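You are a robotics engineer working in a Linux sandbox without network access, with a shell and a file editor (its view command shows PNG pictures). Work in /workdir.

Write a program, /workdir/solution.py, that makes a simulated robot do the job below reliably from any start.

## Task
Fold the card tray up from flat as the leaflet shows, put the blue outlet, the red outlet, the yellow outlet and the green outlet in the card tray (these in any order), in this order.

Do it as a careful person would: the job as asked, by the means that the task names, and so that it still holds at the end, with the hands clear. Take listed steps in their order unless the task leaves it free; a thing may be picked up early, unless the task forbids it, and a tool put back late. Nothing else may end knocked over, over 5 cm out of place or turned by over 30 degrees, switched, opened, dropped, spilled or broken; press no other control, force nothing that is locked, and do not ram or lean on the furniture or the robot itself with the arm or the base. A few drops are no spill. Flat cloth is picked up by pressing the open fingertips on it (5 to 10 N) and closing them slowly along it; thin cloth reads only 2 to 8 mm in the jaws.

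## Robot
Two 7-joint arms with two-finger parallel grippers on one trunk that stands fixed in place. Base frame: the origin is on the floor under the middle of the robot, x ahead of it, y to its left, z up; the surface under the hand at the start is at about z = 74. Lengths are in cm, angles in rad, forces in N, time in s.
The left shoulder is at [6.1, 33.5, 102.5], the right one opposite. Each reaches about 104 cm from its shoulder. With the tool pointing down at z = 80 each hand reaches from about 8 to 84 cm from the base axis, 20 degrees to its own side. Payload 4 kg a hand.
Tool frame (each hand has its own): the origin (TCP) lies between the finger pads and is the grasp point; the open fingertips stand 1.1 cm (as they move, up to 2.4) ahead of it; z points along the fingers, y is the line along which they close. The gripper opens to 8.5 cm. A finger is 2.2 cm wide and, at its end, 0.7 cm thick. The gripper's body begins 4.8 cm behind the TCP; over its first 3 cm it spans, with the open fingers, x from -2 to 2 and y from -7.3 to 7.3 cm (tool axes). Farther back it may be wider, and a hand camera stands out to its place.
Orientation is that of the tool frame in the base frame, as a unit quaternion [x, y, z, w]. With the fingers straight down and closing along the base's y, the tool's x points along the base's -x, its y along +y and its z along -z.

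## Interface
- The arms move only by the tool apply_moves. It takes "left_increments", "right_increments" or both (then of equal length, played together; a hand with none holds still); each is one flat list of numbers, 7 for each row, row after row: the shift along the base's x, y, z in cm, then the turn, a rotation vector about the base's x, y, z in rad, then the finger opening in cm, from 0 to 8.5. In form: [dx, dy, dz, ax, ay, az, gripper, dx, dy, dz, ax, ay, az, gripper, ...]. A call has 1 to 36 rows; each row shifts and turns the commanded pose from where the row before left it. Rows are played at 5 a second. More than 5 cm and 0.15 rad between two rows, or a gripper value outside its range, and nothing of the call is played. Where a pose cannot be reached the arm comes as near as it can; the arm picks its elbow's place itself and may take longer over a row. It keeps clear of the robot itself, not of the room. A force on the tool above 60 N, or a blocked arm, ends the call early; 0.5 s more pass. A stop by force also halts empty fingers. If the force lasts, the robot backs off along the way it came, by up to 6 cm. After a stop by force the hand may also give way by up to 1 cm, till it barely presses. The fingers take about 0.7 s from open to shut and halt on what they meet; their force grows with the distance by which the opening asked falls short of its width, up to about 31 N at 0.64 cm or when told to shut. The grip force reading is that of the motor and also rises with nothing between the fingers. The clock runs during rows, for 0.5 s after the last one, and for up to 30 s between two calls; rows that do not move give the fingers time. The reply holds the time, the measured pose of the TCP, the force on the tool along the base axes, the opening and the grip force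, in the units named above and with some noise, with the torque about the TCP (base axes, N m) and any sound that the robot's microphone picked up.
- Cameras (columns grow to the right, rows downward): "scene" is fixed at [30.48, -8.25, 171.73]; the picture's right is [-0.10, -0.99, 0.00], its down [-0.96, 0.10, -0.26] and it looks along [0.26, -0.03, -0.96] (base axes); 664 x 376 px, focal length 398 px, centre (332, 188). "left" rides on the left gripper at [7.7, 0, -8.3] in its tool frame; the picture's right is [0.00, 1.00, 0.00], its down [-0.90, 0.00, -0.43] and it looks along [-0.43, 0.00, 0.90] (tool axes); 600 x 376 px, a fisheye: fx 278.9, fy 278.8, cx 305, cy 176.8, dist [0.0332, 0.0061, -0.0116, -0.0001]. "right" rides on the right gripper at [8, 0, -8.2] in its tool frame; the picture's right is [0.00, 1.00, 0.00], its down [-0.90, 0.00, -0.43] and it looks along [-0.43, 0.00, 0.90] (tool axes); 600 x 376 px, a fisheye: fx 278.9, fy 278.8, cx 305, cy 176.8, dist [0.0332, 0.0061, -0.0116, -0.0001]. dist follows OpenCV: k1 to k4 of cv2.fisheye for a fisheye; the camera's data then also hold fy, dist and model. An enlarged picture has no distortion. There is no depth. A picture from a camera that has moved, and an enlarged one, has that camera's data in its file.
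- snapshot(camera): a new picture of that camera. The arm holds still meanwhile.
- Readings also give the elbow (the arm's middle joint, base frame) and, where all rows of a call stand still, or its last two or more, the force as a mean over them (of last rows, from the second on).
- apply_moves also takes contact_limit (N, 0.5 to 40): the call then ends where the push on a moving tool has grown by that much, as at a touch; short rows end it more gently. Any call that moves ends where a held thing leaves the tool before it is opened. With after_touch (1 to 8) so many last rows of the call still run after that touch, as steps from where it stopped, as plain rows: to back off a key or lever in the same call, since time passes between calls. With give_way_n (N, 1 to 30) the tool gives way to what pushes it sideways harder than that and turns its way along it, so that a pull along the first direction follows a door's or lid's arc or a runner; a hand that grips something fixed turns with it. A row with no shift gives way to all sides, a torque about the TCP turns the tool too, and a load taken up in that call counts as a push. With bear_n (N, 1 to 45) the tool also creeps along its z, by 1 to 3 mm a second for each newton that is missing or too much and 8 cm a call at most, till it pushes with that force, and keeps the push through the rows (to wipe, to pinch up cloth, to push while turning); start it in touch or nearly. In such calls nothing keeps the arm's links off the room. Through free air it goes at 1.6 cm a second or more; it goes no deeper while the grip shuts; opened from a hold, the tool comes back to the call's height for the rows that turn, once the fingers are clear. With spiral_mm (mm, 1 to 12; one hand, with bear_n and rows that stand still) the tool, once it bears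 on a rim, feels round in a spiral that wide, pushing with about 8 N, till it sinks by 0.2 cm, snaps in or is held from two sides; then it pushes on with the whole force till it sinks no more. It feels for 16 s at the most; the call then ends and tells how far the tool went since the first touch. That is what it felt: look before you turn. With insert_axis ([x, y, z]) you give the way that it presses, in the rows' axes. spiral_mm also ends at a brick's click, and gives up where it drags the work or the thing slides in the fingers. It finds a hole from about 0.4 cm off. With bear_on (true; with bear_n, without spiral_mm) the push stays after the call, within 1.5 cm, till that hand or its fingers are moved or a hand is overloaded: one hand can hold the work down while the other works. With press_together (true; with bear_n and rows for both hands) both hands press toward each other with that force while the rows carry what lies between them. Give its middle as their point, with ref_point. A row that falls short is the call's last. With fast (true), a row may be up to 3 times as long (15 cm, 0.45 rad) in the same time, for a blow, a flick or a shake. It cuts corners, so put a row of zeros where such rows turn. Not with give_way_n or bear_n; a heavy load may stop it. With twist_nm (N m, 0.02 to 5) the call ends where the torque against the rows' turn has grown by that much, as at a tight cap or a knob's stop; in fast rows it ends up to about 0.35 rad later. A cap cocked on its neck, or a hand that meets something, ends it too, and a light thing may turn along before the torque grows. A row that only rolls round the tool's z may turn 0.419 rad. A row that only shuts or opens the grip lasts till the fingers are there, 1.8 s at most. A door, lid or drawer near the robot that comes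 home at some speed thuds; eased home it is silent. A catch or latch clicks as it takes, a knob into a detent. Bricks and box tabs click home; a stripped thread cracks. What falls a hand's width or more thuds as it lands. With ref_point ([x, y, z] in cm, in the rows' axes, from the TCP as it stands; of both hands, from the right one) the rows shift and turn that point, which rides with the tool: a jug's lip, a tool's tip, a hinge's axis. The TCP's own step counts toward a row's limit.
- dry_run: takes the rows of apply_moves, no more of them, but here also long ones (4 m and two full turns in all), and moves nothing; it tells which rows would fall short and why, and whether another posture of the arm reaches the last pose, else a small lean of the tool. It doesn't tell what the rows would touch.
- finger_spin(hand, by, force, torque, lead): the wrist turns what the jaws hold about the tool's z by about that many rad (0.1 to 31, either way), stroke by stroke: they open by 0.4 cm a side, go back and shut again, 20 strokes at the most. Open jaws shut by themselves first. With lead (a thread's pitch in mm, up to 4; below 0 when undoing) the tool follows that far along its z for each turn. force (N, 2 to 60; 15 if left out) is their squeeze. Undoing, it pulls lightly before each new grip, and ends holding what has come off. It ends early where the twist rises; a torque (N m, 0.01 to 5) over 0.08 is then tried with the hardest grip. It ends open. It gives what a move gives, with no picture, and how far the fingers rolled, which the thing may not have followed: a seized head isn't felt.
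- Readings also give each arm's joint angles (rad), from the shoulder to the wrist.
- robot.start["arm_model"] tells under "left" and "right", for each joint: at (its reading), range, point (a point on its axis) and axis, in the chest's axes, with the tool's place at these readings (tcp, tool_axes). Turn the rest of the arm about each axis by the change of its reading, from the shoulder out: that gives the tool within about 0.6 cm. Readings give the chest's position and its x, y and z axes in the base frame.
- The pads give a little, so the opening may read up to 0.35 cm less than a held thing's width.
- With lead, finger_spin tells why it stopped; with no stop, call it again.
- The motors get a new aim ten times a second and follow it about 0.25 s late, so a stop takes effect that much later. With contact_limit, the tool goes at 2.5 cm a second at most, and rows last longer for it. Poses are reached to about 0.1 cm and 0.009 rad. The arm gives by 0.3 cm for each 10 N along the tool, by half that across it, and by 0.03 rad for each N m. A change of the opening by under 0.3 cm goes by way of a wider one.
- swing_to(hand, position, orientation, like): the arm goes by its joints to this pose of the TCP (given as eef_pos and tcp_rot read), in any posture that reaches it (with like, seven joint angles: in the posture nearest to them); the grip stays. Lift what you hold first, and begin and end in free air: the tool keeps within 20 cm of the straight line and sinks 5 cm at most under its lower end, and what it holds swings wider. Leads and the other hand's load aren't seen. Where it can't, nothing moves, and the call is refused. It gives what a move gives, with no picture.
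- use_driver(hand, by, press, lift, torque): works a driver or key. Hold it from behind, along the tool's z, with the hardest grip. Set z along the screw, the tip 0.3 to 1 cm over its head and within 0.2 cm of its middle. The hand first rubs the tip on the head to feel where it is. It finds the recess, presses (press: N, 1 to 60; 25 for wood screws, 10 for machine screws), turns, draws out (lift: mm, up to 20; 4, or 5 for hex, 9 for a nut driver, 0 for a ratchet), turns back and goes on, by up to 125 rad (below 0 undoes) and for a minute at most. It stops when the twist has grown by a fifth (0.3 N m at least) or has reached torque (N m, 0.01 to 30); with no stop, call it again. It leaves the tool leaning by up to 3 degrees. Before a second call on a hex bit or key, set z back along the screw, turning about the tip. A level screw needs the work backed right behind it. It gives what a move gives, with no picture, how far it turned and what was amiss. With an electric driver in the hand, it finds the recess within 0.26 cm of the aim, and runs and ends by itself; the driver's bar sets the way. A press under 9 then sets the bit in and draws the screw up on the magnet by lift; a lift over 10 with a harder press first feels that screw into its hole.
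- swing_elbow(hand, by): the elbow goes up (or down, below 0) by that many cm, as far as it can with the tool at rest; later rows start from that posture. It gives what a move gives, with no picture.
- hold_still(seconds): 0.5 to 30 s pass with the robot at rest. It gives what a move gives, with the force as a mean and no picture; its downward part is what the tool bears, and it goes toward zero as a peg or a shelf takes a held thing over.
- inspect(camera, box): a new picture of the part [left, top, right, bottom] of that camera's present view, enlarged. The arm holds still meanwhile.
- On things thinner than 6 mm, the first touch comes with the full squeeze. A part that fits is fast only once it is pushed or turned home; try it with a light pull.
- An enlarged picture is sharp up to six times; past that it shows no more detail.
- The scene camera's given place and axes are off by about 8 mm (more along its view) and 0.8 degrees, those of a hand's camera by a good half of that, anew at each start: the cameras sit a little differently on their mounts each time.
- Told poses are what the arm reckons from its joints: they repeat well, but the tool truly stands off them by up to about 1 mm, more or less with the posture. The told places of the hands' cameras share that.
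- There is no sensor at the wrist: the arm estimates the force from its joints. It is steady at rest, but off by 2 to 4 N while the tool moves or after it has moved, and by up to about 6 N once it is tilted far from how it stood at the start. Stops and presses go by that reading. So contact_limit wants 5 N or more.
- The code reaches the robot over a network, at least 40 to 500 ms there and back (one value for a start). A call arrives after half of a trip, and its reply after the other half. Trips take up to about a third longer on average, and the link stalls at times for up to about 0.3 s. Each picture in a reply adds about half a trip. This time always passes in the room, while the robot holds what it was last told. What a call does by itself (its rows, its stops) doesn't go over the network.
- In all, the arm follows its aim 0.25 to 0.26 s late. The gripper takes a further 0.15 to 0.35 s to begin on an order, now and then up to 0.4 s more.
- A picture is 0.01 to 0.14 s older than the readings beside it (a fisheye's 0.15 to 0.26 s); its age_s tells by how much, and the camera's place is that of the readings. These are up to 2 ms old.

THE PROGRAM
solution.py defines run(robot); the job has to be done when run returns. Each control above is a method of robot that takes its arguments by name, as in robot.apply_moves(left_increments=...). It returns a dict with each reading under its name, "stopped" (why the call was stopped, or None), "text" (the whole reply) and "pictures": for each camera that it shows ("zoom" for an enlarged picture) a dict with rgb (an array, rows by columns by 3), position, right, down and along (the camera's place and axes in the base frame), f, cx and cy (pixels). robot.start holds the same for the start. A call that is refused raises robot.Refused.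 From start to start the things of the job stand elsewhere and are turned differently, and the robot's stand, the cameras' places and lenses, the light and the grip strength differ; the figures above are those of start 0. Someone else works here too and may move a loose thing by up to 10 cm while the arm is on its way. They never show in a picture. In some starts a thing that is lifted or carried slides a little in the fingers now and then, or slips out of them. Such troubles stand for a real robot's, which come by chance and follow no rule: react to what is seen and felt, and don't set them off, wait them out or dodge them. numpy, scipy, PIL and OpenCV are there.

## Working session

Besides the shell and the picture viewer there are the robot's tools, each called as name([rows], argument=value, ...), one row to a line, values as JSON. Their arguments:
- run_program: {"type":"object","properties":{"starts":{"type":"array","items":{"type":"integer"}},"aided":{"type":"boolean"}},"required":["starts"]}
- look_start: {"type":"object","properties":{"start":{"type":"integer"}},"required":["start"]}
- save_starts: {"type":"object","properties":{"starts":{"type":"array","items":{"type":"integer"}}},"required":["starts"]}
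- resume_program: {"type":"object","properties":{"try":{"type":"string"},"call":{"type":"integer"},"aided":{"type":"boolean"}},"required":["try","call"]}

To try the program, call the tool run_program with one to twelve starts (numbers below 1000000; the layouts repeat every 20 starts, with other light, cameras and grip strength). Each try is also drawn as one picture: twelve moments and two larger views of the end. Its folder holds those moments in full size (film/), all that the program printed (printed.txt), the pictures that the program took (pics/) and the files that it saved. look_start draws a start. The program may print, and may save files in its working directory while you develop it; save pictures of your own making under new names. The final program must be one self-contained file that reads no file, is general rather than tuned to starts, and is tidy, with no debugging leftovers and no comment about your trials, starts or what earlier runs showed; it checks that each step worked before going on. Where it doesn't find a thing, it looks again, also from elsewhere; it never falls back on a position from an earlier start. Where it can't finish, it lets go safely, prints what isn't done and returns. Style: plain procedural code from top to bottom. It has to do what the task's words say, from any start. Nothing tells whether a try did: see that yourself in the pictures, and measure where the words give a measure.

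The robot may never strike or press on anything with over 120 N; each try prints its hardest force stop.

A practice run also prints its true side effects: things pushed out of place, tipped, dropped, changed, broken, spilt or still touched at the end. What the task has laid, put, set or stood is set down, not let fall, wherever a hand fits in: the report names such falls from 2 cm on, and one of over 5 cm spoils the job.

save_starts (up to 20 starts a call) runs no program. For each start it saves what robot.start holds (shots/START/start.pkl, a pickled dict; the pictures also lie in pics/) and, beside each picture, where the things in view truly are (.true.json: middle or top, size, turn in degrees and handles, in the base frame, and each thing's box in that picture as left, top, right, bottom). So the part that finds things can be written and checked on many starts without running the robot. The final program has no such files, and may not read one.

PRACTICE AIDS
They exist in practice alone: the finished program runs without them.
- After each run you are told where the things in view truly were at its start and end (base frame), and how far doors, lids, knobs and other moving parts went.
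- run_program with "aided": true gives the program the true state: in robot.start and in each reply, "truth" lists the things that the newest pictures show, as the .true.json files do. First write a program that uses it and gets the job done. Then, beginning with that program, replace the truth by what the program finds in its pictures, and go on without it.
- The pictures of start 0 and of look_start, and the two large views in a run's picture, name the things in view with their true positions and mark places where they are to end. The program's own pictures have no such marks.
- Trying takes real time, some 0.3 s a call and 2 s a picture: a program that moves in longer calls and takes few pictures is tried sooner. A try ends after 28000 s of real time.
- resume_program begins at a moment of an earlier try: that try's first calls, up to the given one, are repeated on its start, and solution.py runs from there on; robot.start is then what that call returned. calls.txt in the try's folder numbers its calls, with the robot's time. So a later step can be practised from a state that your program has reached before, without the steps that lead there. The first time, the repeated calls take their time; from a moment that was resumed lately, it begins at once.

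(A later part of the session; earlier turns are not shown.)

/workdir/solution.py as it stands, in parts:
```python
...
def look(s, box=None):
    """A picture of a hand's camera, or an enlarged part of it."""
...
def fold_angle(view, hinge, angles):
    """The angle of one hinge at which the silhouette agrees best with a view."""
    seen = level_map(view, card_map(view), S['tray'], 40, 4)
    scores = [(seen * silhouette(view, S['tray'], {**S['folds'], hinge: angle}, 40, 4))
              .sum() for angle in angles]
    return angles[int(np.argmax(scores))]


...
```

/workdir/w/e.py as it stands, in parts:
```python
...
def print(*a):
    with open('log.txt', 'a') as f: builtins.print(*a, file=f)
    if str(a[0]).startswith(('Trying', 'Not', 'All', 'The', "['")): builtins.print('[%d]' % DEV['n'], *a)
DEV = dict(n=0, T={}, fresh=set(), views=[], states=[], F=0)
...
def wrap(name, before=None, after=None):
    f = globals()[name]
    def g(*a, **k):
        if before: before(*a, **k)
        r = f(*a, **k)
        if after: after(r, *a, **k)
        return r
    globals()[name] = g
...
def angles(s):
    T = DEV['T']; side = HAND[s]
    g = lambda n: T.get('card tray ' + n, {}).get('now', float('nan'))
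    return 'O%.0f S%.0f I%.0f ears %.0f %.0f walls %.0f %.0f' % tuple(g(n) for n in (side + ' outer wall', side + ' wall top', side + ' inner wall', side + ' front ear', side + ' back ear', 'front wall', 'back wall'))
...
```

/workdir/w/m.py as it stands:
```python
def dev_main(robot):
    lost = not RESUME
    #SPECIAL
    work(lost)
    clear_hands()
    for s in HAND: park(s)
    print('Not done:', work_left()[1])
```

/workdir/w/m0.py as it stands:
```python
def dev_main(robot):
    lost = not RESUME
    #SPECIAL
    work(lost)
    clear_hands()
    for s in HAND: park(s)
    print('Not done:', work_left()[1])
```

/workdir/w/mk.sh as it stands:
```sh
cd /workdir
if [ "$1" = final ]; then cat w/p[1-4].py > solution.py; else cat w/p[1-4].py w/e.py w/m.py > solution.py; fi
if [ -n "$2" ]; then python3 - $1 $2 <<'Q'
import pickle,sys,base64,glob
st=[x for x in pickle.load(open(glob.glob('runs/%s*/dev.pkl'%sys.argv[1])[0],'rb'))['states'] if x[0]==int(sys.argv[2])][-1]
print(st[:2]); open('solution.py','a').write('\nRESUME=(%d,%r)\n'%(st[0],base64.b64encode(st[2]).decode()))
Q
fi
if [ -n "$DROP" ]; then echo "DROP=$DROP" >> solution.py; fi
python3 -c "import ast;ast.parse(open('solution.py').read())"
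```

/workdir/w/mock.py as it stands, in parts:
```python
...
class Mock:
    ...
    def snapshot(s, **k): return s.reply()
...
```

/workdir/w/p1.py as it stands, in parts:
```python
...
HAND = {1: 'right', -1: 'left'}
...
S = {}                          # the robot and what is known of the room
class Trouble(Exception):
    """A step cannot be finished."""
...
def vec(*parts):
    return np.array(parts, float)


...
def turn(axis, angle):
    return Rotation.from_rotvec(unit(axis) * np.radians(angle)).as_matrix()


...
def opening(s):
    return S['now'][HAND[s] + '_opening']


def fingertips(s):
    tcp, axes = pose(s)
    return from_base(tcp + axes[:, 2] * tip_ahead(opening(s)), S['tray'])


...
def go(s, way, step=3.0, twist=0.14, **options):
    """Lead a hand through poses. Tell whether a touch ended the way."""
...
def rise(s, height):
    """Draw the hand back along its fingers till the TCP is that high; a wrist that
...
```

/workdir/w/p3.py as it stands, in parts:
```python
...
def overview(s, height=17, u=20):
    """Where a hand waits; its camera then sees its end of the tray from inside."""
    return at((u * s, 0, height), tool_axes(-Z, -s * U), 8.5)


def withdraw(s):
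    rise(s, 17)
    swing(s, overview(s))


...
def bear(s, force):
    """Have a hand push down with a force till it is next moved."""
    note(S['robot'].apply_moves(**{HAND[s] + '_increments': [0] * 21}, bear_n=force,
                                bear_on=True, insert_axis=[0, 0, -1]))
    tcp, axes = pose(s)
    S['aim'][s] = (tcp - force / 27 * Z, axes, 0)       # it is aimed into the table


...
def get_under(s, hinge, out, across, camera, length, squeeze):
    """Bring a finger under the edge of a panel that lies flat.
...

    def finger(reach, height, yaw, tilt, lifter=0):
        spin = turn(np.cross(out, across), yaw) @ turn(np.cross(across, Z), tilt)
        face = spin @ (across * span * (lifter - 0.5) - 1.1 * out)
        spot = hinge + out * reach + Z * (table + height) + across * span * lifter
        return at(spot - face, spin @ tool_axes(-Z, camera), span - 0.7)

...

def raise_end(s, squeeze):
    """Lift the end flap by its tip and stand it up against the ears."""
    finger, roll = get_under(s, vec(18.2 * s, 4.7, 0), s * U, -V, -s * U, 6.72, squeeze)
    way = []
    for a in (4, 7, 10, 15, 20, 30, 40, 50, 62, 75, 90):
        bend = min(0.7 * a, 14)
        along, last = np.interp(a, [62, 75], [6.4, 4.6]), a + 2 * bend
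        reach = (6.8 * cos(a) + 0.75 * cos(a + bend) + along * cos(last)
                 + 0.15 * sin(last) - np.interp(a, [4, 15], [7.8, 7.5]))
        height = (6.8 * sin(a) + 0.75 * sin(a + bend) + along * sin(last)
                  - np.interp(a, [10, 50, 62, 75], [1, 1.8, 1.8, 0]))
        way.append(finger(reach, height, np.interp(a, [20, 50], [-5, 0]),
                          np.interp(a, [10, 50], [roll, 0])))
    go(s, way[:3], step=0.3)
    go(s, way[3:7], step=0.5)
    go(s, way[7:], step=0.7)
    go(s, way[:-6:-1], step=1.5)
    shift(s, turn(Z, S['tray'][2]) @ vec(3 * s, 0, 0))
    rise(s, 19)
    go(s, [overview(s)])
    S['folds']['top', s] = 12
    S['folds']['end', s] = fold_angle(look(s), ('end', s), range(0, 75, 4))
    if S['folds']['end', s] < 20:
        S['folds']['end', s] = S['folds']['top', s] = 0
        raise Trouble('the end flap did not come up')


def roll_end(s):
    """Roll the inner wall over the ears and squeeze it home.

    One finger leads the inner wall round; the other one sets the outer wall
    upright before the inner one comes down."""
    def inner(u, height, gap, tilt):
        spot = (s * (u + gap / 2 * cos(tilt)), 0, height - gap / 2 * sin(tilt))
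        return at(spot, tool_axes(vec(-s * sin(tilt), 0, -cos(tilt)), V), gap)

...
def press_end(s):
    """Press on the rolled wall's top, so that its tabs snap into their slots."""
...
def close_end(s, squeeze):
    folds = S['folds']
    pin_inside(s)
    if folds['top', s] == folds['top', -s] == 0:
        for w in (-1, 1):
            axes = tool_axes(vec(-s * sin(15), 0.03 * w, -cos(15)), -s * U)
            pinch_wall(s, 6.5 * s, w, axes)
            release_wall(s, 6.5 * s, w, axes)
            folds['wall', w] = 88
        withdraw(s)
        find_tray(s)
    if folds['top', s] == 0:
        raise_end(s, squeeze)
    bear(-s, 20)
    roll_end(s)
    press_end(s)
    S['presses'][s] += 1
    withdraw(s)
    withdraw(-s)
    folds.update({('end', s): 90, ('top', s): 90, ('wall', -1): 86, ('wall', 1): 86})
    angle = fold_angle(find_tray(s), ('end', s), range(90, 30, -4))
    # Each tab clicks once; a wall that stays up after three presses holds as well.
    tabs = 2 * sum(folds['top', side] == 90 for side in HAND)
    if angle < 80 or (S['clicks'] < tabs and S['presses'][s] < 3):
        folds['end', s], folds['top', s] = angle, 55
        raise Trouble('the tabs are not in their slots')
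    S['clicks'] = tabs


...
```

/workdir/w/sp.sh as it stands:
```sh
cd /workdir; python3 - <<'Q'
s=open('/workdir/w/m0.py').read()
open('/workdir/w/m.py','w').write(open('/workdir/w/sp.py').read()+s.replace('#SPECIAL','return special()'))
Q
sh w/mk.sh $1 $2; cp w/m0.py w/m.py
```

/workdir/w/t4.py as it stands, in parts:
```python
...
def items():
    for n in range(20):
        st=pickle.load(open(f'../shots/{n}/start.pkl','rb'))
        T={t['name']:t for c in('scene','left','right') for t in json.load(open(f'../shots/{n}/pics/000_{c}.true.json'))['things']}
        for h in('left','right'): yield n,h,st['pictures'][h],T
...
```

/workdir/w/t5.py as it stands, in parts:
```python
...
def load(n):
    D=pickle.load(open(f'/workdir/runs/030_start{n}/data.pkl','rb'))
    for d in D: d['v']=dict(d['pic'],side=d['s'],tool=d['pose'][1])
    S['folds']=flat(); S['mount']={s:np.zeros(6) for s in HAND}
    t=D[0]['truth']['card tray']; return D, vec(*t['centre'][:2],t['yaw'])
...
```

resume_program(try="046_start73", call=224, aided=true)

```text
start 73: the program ran to its end; ended at 574 s after 27 calls; force stops 0; side effects: shelf tray is still touched; shelf tray right inner is still touched; picture: runs/047_start73/film.png
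truly, at the start (base frame, cm): card tray middle [37.9, -0.8, 74.1], turned -96.0 degrees; blue outlet middle [65.1, 19.7, 76.9], turned -180.0 degrees; card tray inside top [38.3, -0.8, 74.3], turned -96.0 degrees; red outlet middle [59.6, 5.5, 76.9], turned 179.0 degrees; yellow outlet middle [64.3, -6.5, 76.9], turned 89.0 degrees; green outlet middle [63.0, -20.0, 76.9], turned -9.0 degrees; card tray left back ear middle [49.1, 11.7, 74.1], turned to 0.0 degrees (shut 90.0, open 0.0); card tray right back ear middle [46.4, -15.2, 74.1], turned to 0.0 degrees (shut 90.0, open 0.0); card tray left wall top middle [39.6, 17.1, 74.1], turned to 0.0 degrees (shut 90.0, open 0.0); card tray left inner wall middle [40.0, 20.8, 74.1], turned to 0.0 degrees (shut 90.0, open 0.0); card tray left outer wall middle [39.3, 13.4, 74.1], turned to 0.0 degrees (shut 90.0, open 0.0); card tray right inner wall middle [35.7, -22.4, 74.1], turned to 0.0 degrees (shut 90.0, open 0.0); card tray right wall top middle [36.1, -18.7, 74.1], turned to 0.0 degrees (shut 90.0, open 0.0); card tray right outer wall middle [36.5, -15.0, 74.1], turned to 0.0 degrees (shut 90.0, open 0.0); card tray back wall middle [47.9, -1.8, 74.1], turned to 0.0 degrees (shut 90.0, open 0.0); card tray left front ear middle [29.3, 13.6, 74.1], turned to 0.0 degrees (shut 90.0, open 0.0)
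truly, at the end (base frame, cm): card tray middle [38.8, 4.6, 74.1], turned -90.0 degrees; blue outlet middle [65.1, 19.7, 76.9], turned -180.0 degrees; card tray inside top [39.2, 4.6, 74.3], turned -90.0 degrees; red outlet middle [59.6, 5.5, 76.9], turned 179.0 degrees; yellow outlet middle [64.3, -6.5, 76.9], turned 89.0 degrees; green outlet middle [63.0, -20.0, 76.9], turned -9.0 degrees; card tray right inner wall middle [38.7, -12.2, 81.8], turned to 12.0 degrees (shut 90.0, open 0.0); card tray left back ear middle [42.6, 15.3, 77.5], turned to 85.1 degrees (shut 90.0, open 0.0); card tray left front ear middle [35.0, 15.4, 77.5], turned to 84.5 degrees (shut 90.0, open 0.0); card tray back wall middle [45.6, 4.5, 77.6], turned to 87.6 degrees (shut 90.0, open 0.0); card tray front wall middle [32.0, 4.6, 77.6], turned to 87.9 degrees (shut 90.0, open 0.0); card tray right wall top middle [38.7, -12.1, 78.1], turned to 45.7 degrees (shut 90.0, open 0.0); card tray left outer wall middle [38.8, 18.8, 74.2], turned to 0.1 degrees (shut 90.0, open 0.0); card tray right outer wall middle [38.7, -9.2, 76.0], turned to 32.1 degrees (shut 90.0, open 0.0); card tray right back ear middle [42.5, -6.2, 77.5], turned to 85.4 degrees (shut 90.0, open 0.0); card tray right front ear middle [35.0, -6.2, 77.5], turned to 84.2 degrees (shut 90.0, open 0.0)
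truly, parts that move: card tray left back ear turns from 90 (shut) to 0 (open) degrees: 0 at the start, -27.9 to 145.4 on the way, 85.1 at the end; card tray right back ear turns from 90 (shut) to 0 (open) degrees: 0 at the start, -27.9 to 145.4 on the way, 85.4 at the end; card tray left wall top turns from 90 (shut) to 0 (open) degrees: 0 at the start, 0 to 0 on the way, -0 at the end; card tray left inner wall turns from 90 (shut) to 0 (open) degrees: 0 at the start, 0 to 0 on the way, -0 at the end; card tray left outer wall turns from 90 (shut) to 0 (open) degrees: 0 at the start, 0 to 0.1 on the way, 0.1 at the end; card tray right inner wall turns from 90 (shut) to 0 (open) degrees: 0 at the start, 0 to 14.8 on the way, 12 at the end; card tray right wall top turns from 90 (shut) to 0 (open) degrees: 0 at the start, 0 to 45.7 on the way, 45.7 at the end; card tray right outer wall turns from 90 (shut) to 0 (open) degrees: 0 at the start, 0 to 32.1 on the way, 32.1 at the end
[231] The  [26.3  0.7] F [13.  1.] O-0 S4 I5 ears 84 85 walls 88 88
[233] The a4 u24.3 z0.6 [26.3  1.1] F [ 9. -2.] O-0 S6 I6 ears 84 85 walls 88 88
[235] The a7 u24.1 z1.8 [25.9  2.4] F [6. 1.] O0 S12 I11 ears 84 85 walls 88 88
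[237] The a10 u23.9 z3.0 [25.6  3.6] F [6. 0.] O4 S13 I12 ears 84 85 walls 88 88
[239] The a15 u23.2 z4.7 [24.7  5.2] F [ 4. -1.] O9 S17 I15 ears 84 85 walls 88 88
[241] The a20 u22.1 z6.3 [23.6  6.7] F [3. 2.] O12 S26 I15 ears 84 85 walls 88 88
[243] The a25 u21.4 z7.2 [22.8  7.5] F [-0. -1.] O15 S30 I14 ears 84 85 walls 88 88
[245] The a30 u20.6 z7.9 [21.9  8.2] F [-0.  0.] O18 S35 I13 ears 84 85 walls 88 88
[247] The a35 u19.8 z8.7 [21.   8.9] F [ 1. -0.] O21 S37 I13 ears 84 85 walls 88 88
[249] The a40 u18.9 z9.3 [20.1  9.5] F [ 1. -0.] O25 S39 I12 ears 84 85 walls 88 88
[251] The a50 u16.9 z10.3 [18.  10.4] F [1. 1.] O32 S46 I12 ears 84 85 walls 88 88
```

```bash
cd /workdir; cp w/p3.py w/p3_v1.py; python3 - <<'P'
s=open('w/p3.py').read()
a=s.index("def raise_end(s, squeeze):"); b=s.index("def roll_end(s):")
s=s[:a]+'''def raise_end(s, squeeze):
    """Lift the end flap by its edge, then push it up against the ears lower down."""
    finger, roll = get_under(s, vec(18.2 * s, 4.7, 0), s * U, -V, -s * U, 6.72, squeeze)
    way = [finger(u - 18.2, height, np.interp(u, [17, 22], [0, -5]),
                  np.interp(u, [17, 24], [0, roll]))
           for u, height in ((24.3, 0.6), (24.1, 1.8), (23.9, 3), (23.2, 4.6), (22.1, 6),
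                             (20.6, 7), (18.9, 7.4), (16.9, 7.6), (14.3, 8), (11.8, 8.5))]
    S['folds']['end', s], S['folds']['top', s] = 4, 20
    go(s, way[:3], step=0.3)
    go(s, way[3:], step=0.5)
    go(s, [finger(u - 18.2, 8.5, 0, 0) for u in (16, 22.5)], step=1.5)
    rise(s, 19)
    go(s, [overview(s)])
    S['folds']['end', s] = fold_angle(look(s), ('end', s), range(4, 75, 4))
    if S['folds']['end', s] < 20:
        raise Trouble('the end flap did not come up')


'''+s[b:]
s=s.replace("""    if folds['top', s] == 0:
        raise_end(s, squeeze)""","""    if folds['end', s] < 20:
        raise_end(s, squeeze)""")
open('w/p3.py','w').write(s)
P
cat > w/sp.py <<'P'
def special():
    s = 1
    def tr(r, s_, way=None, **k):
        if s_ != s or DEV.get('in') or fingertips(s)[2] < 1: return
        S['robot'].snapshot(camera='scene')
        print('The', fingertips(s).round(1)[[0, 2]], 'g%.1f' % opening(s), 'F', (vec(*S['now'][HAND[s] + '_ft_force']) @ turn(Z, S['tray'][2])).round(0)[[0, 2]], angles(s))
    wrap('go', after=tr)
    raise_end(s, 0.67)
    print('The', S['folds']['end', s])
    bear(-s, 20); roll_end(s); press_end(s); withdraw(s); withdraw(-s)
P
sh w/sp.sh 046_start73 224
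```

```text
(224, 'raise_end(1, 0.6699999999999999)')
```

resume_program(try="046_start73", call=224, aided=true)

```text
start 73: the program ran to its end; ended at 577 s after 19 calls; force stops 0; side effects: shelf tray is still touched; picture: runs/048_start73/film.png
truly, at the start (base frame, cm): card tray middle [37.9, -0.8, 74.1], turned -96.0 degrees; blue outlet middle [65.1, 19.7, 76.9], turned -180.0 degrees; card tray inside top [38.3, -0.8, 74.3], turned -96.0 degrees; red outlet middle [59.6, 5.5, 76.9], turned 179.0 degrees; yellow outlet middle [64.3, -6.5, 76.9], turned 89.0 degrees; green outlet middle [63.0, -20.0, 76.9], turned -9.0 degrees; card tray left back ear middle [49.1, 11.7, 74.1], turned to 0.0 degrees (shut 90.0, open 0.0); card tray right back ear middle [46.4, -15.2, 74.1], turned to 0.0 degrees (shut 90.0, open 0.0); card tray left wall top middle [39.6, 17.1, 74.1], turned to 0.0 degrees (shut 90.0, open 0.0); card tray left inner wall middle [40.0, 20.8, 74.1], turned to 0.0 degrees (shut 90.0, open 0.0); card tray left outer wall middle [39.3, 13.4, 74.1], turned to 0.0 degrees (shut 90.0, open 0.0); card tray right inner wall middle [35.7, -22.4, 74.1], turned to 0.0 degrees (shut 90.0, open 0.0); card tray right wall top middle [36.1, -18.7, 74.1], turned to 0.0 degrees (shut 90.0, open 0.0); card tray right outer wall middle [36.5, -15.0, 74.1], turned to 0.0 degrees (shut 90.0, open 0.0); card tray back wall middle [47.9, -1.8, 74.1], turned to 0.0 degrees (shut 90.0, open 0.0); card tray left front ear middle [29.3, 13.6, 74.1], turned to 0.0 degrees (shut 90.0, open 0.0)
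truly, at the end (base frame, cm): card tray middle [38.8, 4.6, 74.1], turned -90.0 degrees; blue outlet middle [65.1, 19.7, 76.9], turned -180.0 degrees; card tray inside top [39.2, 4.6, 74.3], turned -90.0 degrees; red outlet middle [59.6, 5.5, 76.9], turned 179.0 degrees; yellow outlet middle [64.3, -6.5, 76.9], turned 89.0 degrees; green outlet middle [63.0, -20.0, 76.9], turned -9.0 degrees; card tray left back ear middle [42.6, 15.3, 77.5], turned to 85.1 degrees (shut 90.0, open 0.0); card tray left front ear middle [35.0, 15.3, 77.5], turned to 84.5 degrees (shut 90.0, open 0.0); card tray back wall middle [45.6, 4.5, 77.6], turned to 87.6 degrees (shut 90.0, open 0.0); card tray front wall middle [32.0, 4.6, 77.6], turned to 87.9 degrees (shut 90.0, open 0.0); card tray left outer wall middle [38.8, 18.8, 74.2], turned to 0.1 degrees (shut 90.0, open 0.0); card tray right inner wall middle [38.7, -15.9, 77.1], turned to -0.5 degrees (shut 90.0, open 0.0); card tray right back ear middle [42.6, -6.2, 77.5], turned to 85.4 degrees (shut 90.0, open 0.0); card tray right front ear middle [35.0, -6.2, 77.5], turned to 84.2 degrees (shut 90.0, open 0.0); card tray left inner wall middle [38.9, 26.2, 74.2], turned to -0.0 degrees (shut 90.0, open 0.0); card tray right wall top middle [38.8, -13.3, 74.4], turned to 45.8 degrees (shut 90.0, open 0.0)
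truly, parts that move: card tray left back ear turns from 90 (shut) to 0 (open) degrees: 0 at the start, 0 to 85.1 on the way, 85.1 at the end; card tray right back ear turns from 90 (shut) to 0 (open) degrees: 0 at the start, 0 to 85.4 on the way, 85.4 at the end; card tray left wall top turns from 90 (shut) to 0 (open) degrees: 0 at the start, 0 to 0 on the way, 0 at the end; card tray left inner wall turns from 90 (shut) to 0 (open) degrees: 0 at the start, 0 to 0 on the way, -0 at the end; card tray left outer wall turns from 90 (shut) to 0 (open) degrees: 0 at the start, 0 to 0.1 on the way, 0.1 at the end; card tray right inner wall turns from 90 (shut) to 0 (open) degrees: 0 at the start, -0.5 to 12.8 on the way, -0.5 at the end; card tray right wall top turns from 90 (shut) to 0 (open) degrees: 0 at the start, 0 to 45.8 on the way, 45.8 at the end; card tray right outer wall turns from 90 (shut) to 0 (open) degrees: 0 at the start, 0 to 3.7 on the way, 0.2 at the end
[226] The [27.3  8. ] g4.0 F [-3.  2.] O0 S-0 I-0 ears 84 85 walls 88 88
[233] The [25.6  3.5] g4.0 F [ 5. -2.] O4 S13 I13 ears 84 85 walls 88 88
[235] The [13.   8.5] g4.0 F [-2. -0.] O0 S46 I-0 ears 84 85 walls 88 88
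[237] The [23.7  8.6] g4.0 F [-2.  0.] O0 S46 I-0 ears 84 85 walls 88 88
[239] The [23.7 16.8] g4.0 F [-2. -1.] O0 S46 I-0 ears 84 85 walls 88 88
[241] The [20. 17.] g8.5 F [0. 0.] O0 S46 I-0 ears 84 85 walls 88 88
[243] ['run', 'dev_main', 'special', 'g', 'raise_end'] <run_path>.Trouble: the end flap did not come up
```

```bash
cd /workdir; python3 - <<'P'
s=open('w/p3.py').read()
a=s.index("def raise_end(s, squeeze):"); b=s.index("def roll_end(s):")
s=s[:a]+'''def raise_end(s, squeeze):
    """Lift the end flap by its edge; then lean the fingers like a shovel and push
    on its outer wall, since the upper hinges would else take all the bend."""
    finger, roll = get_under(s, vec(18.2 * s, 4.7, 0), s * U, -V, -s * U, 6.72, squeeze)
    way = [finger(u - 18.2, height, np.interp(u, [19, 23], [0, -5]),
                  np.interp(u, [19, 24], [0, roll]), lean=lean)
           for u, height, lean in ((24.3, 0.6, 0), (24.1, 1.8, 0), (23.9, 3, 0),
                                   (22.8, 3.9, 20), (21.2, 4.6, 30), (19.7, 5.2, 30),
                                   (17, 4.6, 30), (15, 4.4, 30), (12, 5.4, 20))]
    S['folds']['end', s], S['folds']['top', s] = 4, 20
    go(s, way[:3], step=0.3)
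    go(s, way[3:], step=0.5, twist=0.08)
    go(s, [finger(u - 18.2, 5, 0, 0, lean=30) for u in (15, 23)], step=1.5)
    rise(s, 17)
    go(s, [overview(s)])
    S['folds']['end', s] = fold_angle(look(s), ('end', s), range(4, 75, 4))
    if S['folds']['end', s] < 20:
        raise Trouble('the end flap did not come up')


'''+s[b:]
s=s.replace("""    def finger(reach, height, yaw, tilt, lifter=0):
        spin = turn(np.cross(out, across), yaw) @ turn(np.cross(across, Z), tilt)
""","""    def finger(reach, height, yaw, tilt, lifter=0, lean=0):
        spin = (turn(np.cross(Z, out), lean) @ turn(np.cross(out, across), yaw)
                @ turn(np.cross(across, Z), tilt))
""")
open('w/p3.py','w').write(s)
P
cat > w/sp.py <<'P'
def special():
    s = 1
    def tr(r, s_, way=None, **k):
        if s_ != s or DEV.get('in') or fingertips(s)[2] < 1: return
        S['robot'].snapshot(camera='scene')
        print('The', fingertips(s).round(1)[[0, 2]], 'g%.1f' % opening(s), 'F', (vec(*S['now'][HAND[s] + '_ft_force']) @ turn(Z, S['tray'][2])).round(0)[[0, 2]], angles(s), np.round(S['now'][HAND[s] + '_joint angles'][3:], 1))
    plain = go
    def split(s_, way, **k):
        if k.get('twist') == 0.08:
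            for p in way: plain(s_, [p], **k); tr(0, s_)
        else: r = plain(s_, way, **k); tr(0, s_); return r
    globals()['go'] = split
    raise_end(s, 0.67)
    print('The', S['folds']['end', s])
    bear(-s, 20); roll_end(s); press_end(s); globals()['go'] = plain; withdraw(s); withdraw(-s)
P
sh w/sp.sh 046_start73 224
```

```text
(224, 'raise_end(1, 0.6699999999999999)')
```

resume_program(try="046_start73", call=224, aided=true)

```text
start 73: the program ran to its end; ended at 641 s after 60 calls; force stops 0; side effects: none; picture: runs/049_start73/film.png
truly, at the start (base frame, cm): card tray middle [37.9, -0.8, 74.1], turned -96.0 degrees; blue outlet middle [65.1, 19.7, 76.9], turned -180.0 degrees; card tray inside top [38.3, -0.8, 74.3], turned -96.0 degrees; red outlet middle [59.6, 5.5, 76.9], turned 179.0 degrees; yellow outlet middle [64.3, -6.5, 76.9], turned 89.0 degrees; green outlet middle [63.0, -20.0, 76.9], turned -9.0 degrees; card tray left back ear middle [49.1, 11.7, 74.1], turned to 0.0 degrees (shut 90.0, open 0.0); card tray right back ear middle [46.4, -15.2, 74.1], turned to 0.0 degrees (shut 90.0, open 0.0); card tray left wall top middle [39.6, 17.1, 74.1], turned to 0.0 degrees (shut 90.0, open 0.0); card tray left inner wall middle [40.0, 20.8, 74.1], turned to 0.0 degrees (shut 90.0, open 0.0); card tray left outer wall middle [39.3, 13.4, 74.1], turned to 0.0 degrees (shut 90.0, open 0.0); card tray right inner wall middle [35.7, -22.4, 74.1], turned to 0.0 degrees (shut 90.0, open 0.0); card tray right wall top middle [36.1, -18.7, 74.1], turned to 0.0 degrees (shut 90.0, open 0.0); card tray right outer wall middle [36.5, -15.0, 74.1], turned to 0.0 degrees (shut 90.0, open 0.0); card tray back wall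 middle [47.9, -1.8, 74.1], turned to 0.0 degrees (shut 90.0, open 0.0); card tray left front ear middle [29.3, 13.6, 74.1], turned to 0.0 degrees (shut 90.0, open 0.0)
truly, at the end (base frame, cm): card tray middle [38.8, 4.4, 74.1], turned -90.0 degrees; blue outlet middle [65.1, 19.7, 76.9], turned -180.0 degrees; card tray inside top [39.2, 4.4, 74.3], turned -90.0 degrees; red outlet middle [59.6, 5.5, 76.9], turned 179.0 degrees; yellow outlet middle [64.3, -6.5, 76.9], turned 89.0 degrees; green outlet middle [63.0, -20.0, 76.9], turned -9.0 degrees; card tray right wall top middle [38.7, -6.2, 81.0], turned to 87.9 degrees (shut 90.0, open 0.0); card tray right outer wall middle [38.7, -6.5, 77.6], turned to 89.6 degrees (shut 90.0, open 0.0); card tray right inner wall middle [38.7, -5.8, 77.6], turned to 91.5 degrees (shut 90.0, open 0.0); card tray right back ear middle [42.6, -6.2, 77.6], turned to 89.6 degrees (shut 90.0, open 0.0); card tray right front ear middle [34.8, -6.1, 77.6], turned to 89.6 degrees (shut 90.0, open 0.0); card tray left back ear middle [42.7, 15.1, 77.6], turned to 85.0 degrees (shut 90.0, open 0.0); card tray left front ear middle [35.0, 15.2, 77.6], turned to 84.4 degrees (shut 90.0, open 0.0); card tray left inner wall middle [38.9, 26.0, 74.2], turned to -0.1 degrees (shut 90.0, open 0.0); card tray left wall top middle [38.9, 22.3, 74.2], turned to -0.1 degrees (shut 90.0, open 0.0); card tray left outer wall middle [38.9, 18.6, 74.2], turned to 0.5 degrees (shut 90.0, open 0.0)
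truly, parts that move: card tray left back ear turns from 90 (shut) to 0 (open) degrees: 0 at the start, 0 to 85.1 on the way, 85 at the end; card tray right back ear turns from 90 (shut) to 0 (open) degrees: 0 at the start, 0 to 90 on the way, 89.6 at the end; card tray left wall top turns from 90 (shut) to 0 (open) degrees: 0 at the start, -0.1 to 0 on the way, -0.1 at the end; card tray left inner wall turns from 90 (shut) to 0 (open) degrees: 0 at the start, -0.1 to 0 on the way, -0.1 at the end; card tray left outer wall turns from 90 (shut) to 0 (open) degrees: 0 at the start, 0 to 0.6 on the way, 0.5 at the end; card tray right inner wall turns from 90 (shut) to 0 (open) degrees: 0 at the start, 0 to 109.3 on the way, 91.5 at the end; card tray right wall top turns from 90 (shut) to 0 (open) degrees: 0 at the start, 0 to 97.7 on the way, 87.9 at the end; card tray right outer wall turns from 90 (shut) to 0 (open) degrees: 0 at the start, 0 to 90.4 on the way, 89.6 at the end
[226] The [27.2  8. ] g4.0 F [-2.  1.] O0 S-0 I-0 ears 84 85 walls 88 88 [2.  1.  1.1 0.2]
[233] The [25.6  3.5] g4.0 F [ 6. -2.] O3 S13 I13 ears 84 85 walls 88 88 [1.8 0.9 1.2 0.5]
[235] The [24.3  3.9] g4.1 F [2. 1.] O6 S18 I15 ears 84 85 walls 88 88 [2.  1.  1.  0.6]
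[237] The [22.4  4.3] g4.1 F [-0.  1.] O13 S19 I16 ears 84 85 walls 88 88 [2.1 1.  0.8 0.6]
[239] The [20.7  4.8] g4.1 F [1. 1.] O22 S18 I14 ears 84 85 walls 88 88 [2.1 1.1 0.7 0.5]
[241] The [18.   4.1] g4.0 F [1. 2.] O34 S22 I10 ears 84 85 walls 88 88 [2.2 1.2 0.6 0.3]
[243] The [16.  4.] g4.1 F [ 1. -0.] O49 S13 I6 ears 85 85 walls 87 88 [2.1 1.2 0.6 0.3]
[245] The [13.1  5.1] g4.0 F [2. 2.] O79 S11 I5 ears 88 88 walls 86 87 [2.  1.1 0.7 0.1]
[247] The [23.9  4.4] g4.0 F [-2.  3.] O36 S11 I5 ears 84 86 walls 86 87 [2.2 1.1 0.7 0.5]
[249] The [30. 15.] g4.0 F [-3. -2.] O36 S11 I5 ears 84 86 walls 86 87 [2.  0.8 1.  0.7]
[251] The [20. 17.] g8.5 F [-0.  1.] O36 S11 I5 ears 84 86 walls 86 87 [1.9 0.8 1.2 0.2]
[253] The 20
[256] The [27.   8.4] g6.0 F [-1.  1.] O36 S11 I5 ears 84 86 walls 86 87 [ 2.2  0.5  0.6 -0.8]
[258] The [9.9 7.3] g7.0 F [2. 3.] O90 S54 I17 ears 90 90 walls 85 86 [ 2.1  0.5  0.3 -1. ]
[260] The [9.9 2.4] g2.4 F [-2. 10.] O89 S98 I64 ears 90 90 walls 86 86 [ 1.9  0.6  0.7 -1.3]
[262] The [10.1  2.4] g2.1 F [-5.  5.] O89 S88 I77 ears 90 90 walls 86 86 [ 1.9  0.6  0.7 -1.3]
[264] The [10.5  2.6] g1.4 F [-0.  5.] O90 S69 I109 ears 90 90 walls 86 86 [ 1.9  0.6  0.7 -1.3]
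[266] The [10.7  2.5] g0.9 F [ 1. -3.] O90 S71 I109 ears 90 90 walls 86 86 [ 1.9  0.6  0.7 -1.3]
[268] The [10.7  2.5] g0.9 F [ 5. 14.] O90 S71 I109 ears 90 90 walls 86 86 [ 1.9  0.6  0.7 -1.3]
[270] The [10.5  2. ] g3.0 F [-2.  0.] O90 S76 I103 ears 90 90 walls 86 86 [ 1.9  0.6  0.7 -1.3]
[272] The [10.5 11.7] g3.0 F [-1.  0.] O90 S77 I103 ears 90 90 walls 86 86 [ 1.8  0.5  0.9 -1.1]
[274] The [10.5 10. ] g0.0 F [-3.  2.] O90 S77 I102 ears 90 90 walls 86 86 [1.8 0.8 1.1 0.1]
[276] The [10.5  7.2] g0.0 F [0. 2.] O90 S81 I98 ears 90 90 walls 86 86 [1.8 0.9 1.  0.1]
[278] The [10.4  7.1] g0.0 F [ 2. 21.] O90 S88 I92 ears 90 90 walls 86 86 [1.9 0.9 1.  0.1]
```

```bash
cd /workdir
python3 - <<'P'
import glob,re,pickle,numpy as np
for d in sorted(glob.glob('runs/03[89]_*')+glob.glob('runs/04[0236]_*')):
    try: V=pickle.load(open(d+'/dev.pkl','rb'))['views']
    except Exception as e: continue
    log=open(d+'/log.txt').read()
    out=[]; last={}
    for v in V:
        for k,t in v['truth'].items():
            if k=='card tray' or k.endswith('outlet'):
                c=np.array(t['centre'])
                if k in last:
                    dd=np.linalg.norm((c-last[k])[:2])
                    if k=='card tray' and dd>1.5 and (v['n']>260 or v['n']<70): out.append('%s@%d %.1f'%(k,v['n'],dd))
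                    if k!='card tray' and dd>1.0 and abs(c[2]-76.9)<.1 and abs(last[k][2]-76.9)<.1 and '046' not in d: out.append('%s@%d %.1f'%(k,v['n'],dd))
                last[k]=c
    print(d[5:],out)
P
```

```text
038_start41 []
038_start47 ['blue outlet@398 7.6']
038_start48 []
039_start42 []
039_start43 []
039_start44 []
039_start48 []
040_start45 []
040_start46 []
040_start49 []
040_start60 []
042_start46 []
042_start50 []
042_start51 []
042_start52 []
042_start53 ['yellow outlet@348 5.6']
042_start54 []
043_start40 []
043_start55 []
043_start56 ['green outlet@128 6.7']
043_start57 []
043_start58 []
043_start59 []
046_start66 []
046_start73 []
046_start78 []
046_start80 []
```

```bash
cd /workdir/w; cat mk.sh; wc -l p1.py p2.py p3.py p4.py e.py; cat p1.py
```

```text
cd /workdir
if [ "$1" = final ]; then cat w/p[1-4].py > solution.py; else cat w/p[1-4].py w/e.py w/m.py > solution.py; fi
if [ -n "$2" ]; then python3 - $1 $2 <<'Q'
import pickle,sys,base64,glob
st=[x for x in pickle.load(open(glob.glob('runs/%s*/dev.pkl'%sys.argv[1])[0],'rb'))['states'] if x[0]==int(sys.argv[2])][-1]
print(st[:2]); open('solution.py','a').write('\nRESUME=(%d,%r)\n'%(st[0],base64.b64encode(st[2]).decode()))
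Q
fi
if [ -n "$DROP" ]; then echo "DROP=$DROP" >> solution.py; fi
python3 -c "import ast;ast.parse(open('solution.py').read())"
  210 p1.py
  231 p2.py
  463 p3.py
  393 p4.py
  121 e.py
 1418 total
"""Fold the card tray as the leaflet shows, then put the four outlets in it.

Lengths are in cm, angles in degrees. The tray frame has its origin on the
table under the middle of the tray's floor; u runs along the tray to the
robot's right, v away from the robot. A side s is +1 (right) or -1 (left); a
long wall w is -1 (front) or +1 (back). One hand pins the floor to the table
while the other one folds.
"""
import re
from itertools import product

import cv2
import numpy as np
from scipy.optimize import least_squares
from scipy.spatial.transform import Rotation

HAND = {1: 'right', -1: 'left'}
U, V, Z = np.eye(3)
TABLE = 74.0
SHOULDER = {s: np.array([6.1, -33.5 * s, 102.5]) for s in HAND}
WRIST = 31.0                    # from the wrist's centre to the TCP
NEAR, FAR = 25.4, 71.0          # usable span from shoulder to wrist
ELBOW_OUT = [-0.9, 1.1, -1.5, 1.9, 1.2, 1.2, -1.3]
ELBOW_UP = [-0.3, 1.0, -0.9, 1.9, 0.6, 0.7, -0.8]

S = {}                          # the robot and what is known of the room


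class Trouble(Exception):
    """A step cannot be finished."""


# ---------------------------------------------------------------- geometry

def vec(*parts):
    return np.array(parts, float)


def unit(a):
    return a / np.linalg.norm(a, axis=-1, keepdims=True)


def sin(angle):
    return np.sin(np.radians(angle))


def cos(angle):
    return np.cos(np.radians(angle))


def turn(axis, angle):
    return Rotation.from_rotvec(unit(axis) * np.radians(angle)).as_matrix()


def tool_axes(fingers, camera):
    """Tool orientation from where the fingers and the camera's side point."""
    z = unit(fingers)
    x = unit(camera - z * (camera @ z))
    return np.column_stack([x, np.cross(z, x), z])


def tip_ahead(opening):
    """How far the fingertips stand ahead of the TCP."""
    return np.sqrt(5.68 ** 2 - (opening / 2 - 0.544) ** 2) - 3.254


def to_base(points, place):
    """Points of a frame that stands on the table at place = (x, y, yaw)."""
    return points @ turn(Z, place[2]).T + vec(place[0], place[1], TABLE)


def from_base(points, place):
    return (points - vec(place[0], place[1], TABLE)) @ turn(Z, place[2])


def at(tip, axes, opening=0.0, place=None):
    """Hand pose for fingertips and axes given in the tray's or another frame."""
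    place = S['tray'] if place is None else place
    axes = turn(Z, place[2]) @ axes
    tcp = to_base(vec(*tip), place) - axes[:, 2] * tip_ahead(opening)
    return tcp, axes, opening


def azimuth(s, axes):
    """How far a hand's camera side is turned inward from straight ahead."""
    return (np.degrees(np.arctan2(s * axes[1, 0], axes[0, 0])) + 120) % 360 - 120


# ------------------------------------------------------------------ moving

def note(reply):
    S['now'] = reply
    S['clicks'] += sum(line.count('click') for line in reply['text'].split('\n')
                       if line.startswith('heard'))
    return reply


def pose(s):
    now, hand = S['now'], HAND[s]
    return (vec(*now[hand + '_eef_pos']),
            Rotation.from_quat(now[hand + '_tcp_rot']).as_matrix())


def opening(s):
    return S['now'][HAND[s] + '_opening']


def fingertips(s):
    tcp, axes = pose(s)
    return from_base(tcp + axes[:, 2] * tip_ahead(opening(s)), S['tray'])


def settle(s):
    """Count the next moves from where the hand really stands."""
    S['aim'][s] = (*pose(s), S['aim'][s][2])


def between(a, b, step, twist):
    """Poses from a (left out) to b, one row apart."""
    spin = Rotation.from_matrix(b[1] @ a[1].T).as_rotvec()
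    count = int(np.ceil(max(1, np.linalg.norm(b[0] - a[0]) / step,
                            np.linalg.norm(spin) / twist)))
    return [(a[0] + k * (b[0] - a[0]),
             Rotation.from_rotvec(k * spin).as_matrix() @ a[1],
             a[2] + k * (b[2] - a[2])) for k in np.arange(1, count + 1) / count]


def go(s, way, step=3.0, twist=0.14, **options):
    """Lead a hand through poses. Tell whether a touch ended the way."""
    todo = []
    for a, b in zip([S['aim'][s]] + way, way):
        todo += between(a, b, step, twist)
    while todo:
        batch, todo = todo[:36], todo[36:]
        rows = []
        for a, b in zip([S['aim'][s]] + batch, batch):
            spin = Rotation.from_matrix(b[1] @ a[1].T).as_rotvec()
            rows += [*(b[0] - a[0]), *spin, np.clip(b[2], 0, 8.5)]
        rows = {HAND[s] + '_increments': [float(x) for x in rows]}
        stop = note(S['robot'].apply_moves(**rows, **options))['stopped']
        if not stop:
            S['aim'][s] = batch[-1]
            tcp, axes = pose(s)
            if (np.linalg.norm(tcp - batch[-1][0]) > 2.0
                    or np.linalg.norm(axes - batch[-1][1]) > 0.3):
                settle(s)
                raise Trouble('the %s hand fell short of its aim' % HAND[s])
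            continue
        row = re.search(r'row (\d+)', stop)
        done = min(int(row.group(1)), len(batch)) if row else len(batch)
        S['aim'][s] = (*pose(s), batch[max(done, 1) - 1][2])
        if 'as much as was asked' in stop:
            return True
        if 'held thing' not in stop:
            raise Trouble('the %s hand was stopped: %s' % (HAND[s], stop))
        if S['load']:
            raise Trouble('the outlet slipped out of the fingers')
        # Card that springs off the fingers is reported like a lost load.
        rest = batch[done:] + todo or batch[-1:]
        return go(s, rest, step, twist, **options)
    return False


def glide(s, way, limit=10):
    """Move where the way should be free, and give up at any touch."""
    if go(s, way, step=0.5, contact_limit=limit):
        raise Trouble('the %s hand met something on its way' % HAND[s])


def shift(s, by, **options):
    tcp, axes, grip = S['aim'][s]
    return go(s, [(tcp + by, axes, grip)], **options)


def rise(s, height):
    """Draw the hand back along its fingers till the TCP is that high; a wrist that
    has turned nearly to its end turns back a little."""
    tcp, axes, grip = S['aim'][s]
    missing = TABLE + height - tcp[2]
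    roll = S['now'][HAND[s] + '_joint angles'][6]
    if missing > 0.1:
        back = turn(Z, -15 * s * np.sign(roll) * (abs(roll) > 2.95))
        go(s, [(tcp + axes[:, 2] * missing / axes[2, 2], back @ axes, grip)])
        settle(s)


def swing(s, target, posture=ELBOW_OUT):
    """Go by the joints through free air, into a posture with room to turn."""
    tcp, axes, _ = target
    roll = posture[6] + np.radians(azimuth(s, axes))
    note(S['robot'].swing_to(
        hand=HAND[s], position=tcp.tolist(), like=posture[:6] + [float(roll)],
        orientation=Rotation.from_matrix(axes).as_quat().tolist()))
    settle(s)
    go(s, [target])
    settle(s)


def park(s):
    """Take a hand out of the other one's way."""
    spot = vec(38, -52 * s, TABLE + 30)
    if np.linalg.norm(pose(s)[0] - spot) > 1:
        rise(s, 17)
        swing(s, (spot, tool_axes(-Z, -U), 8.5))


def wait(seconds):
    note(S['robot'].hold_still(seconds=seconds))
```

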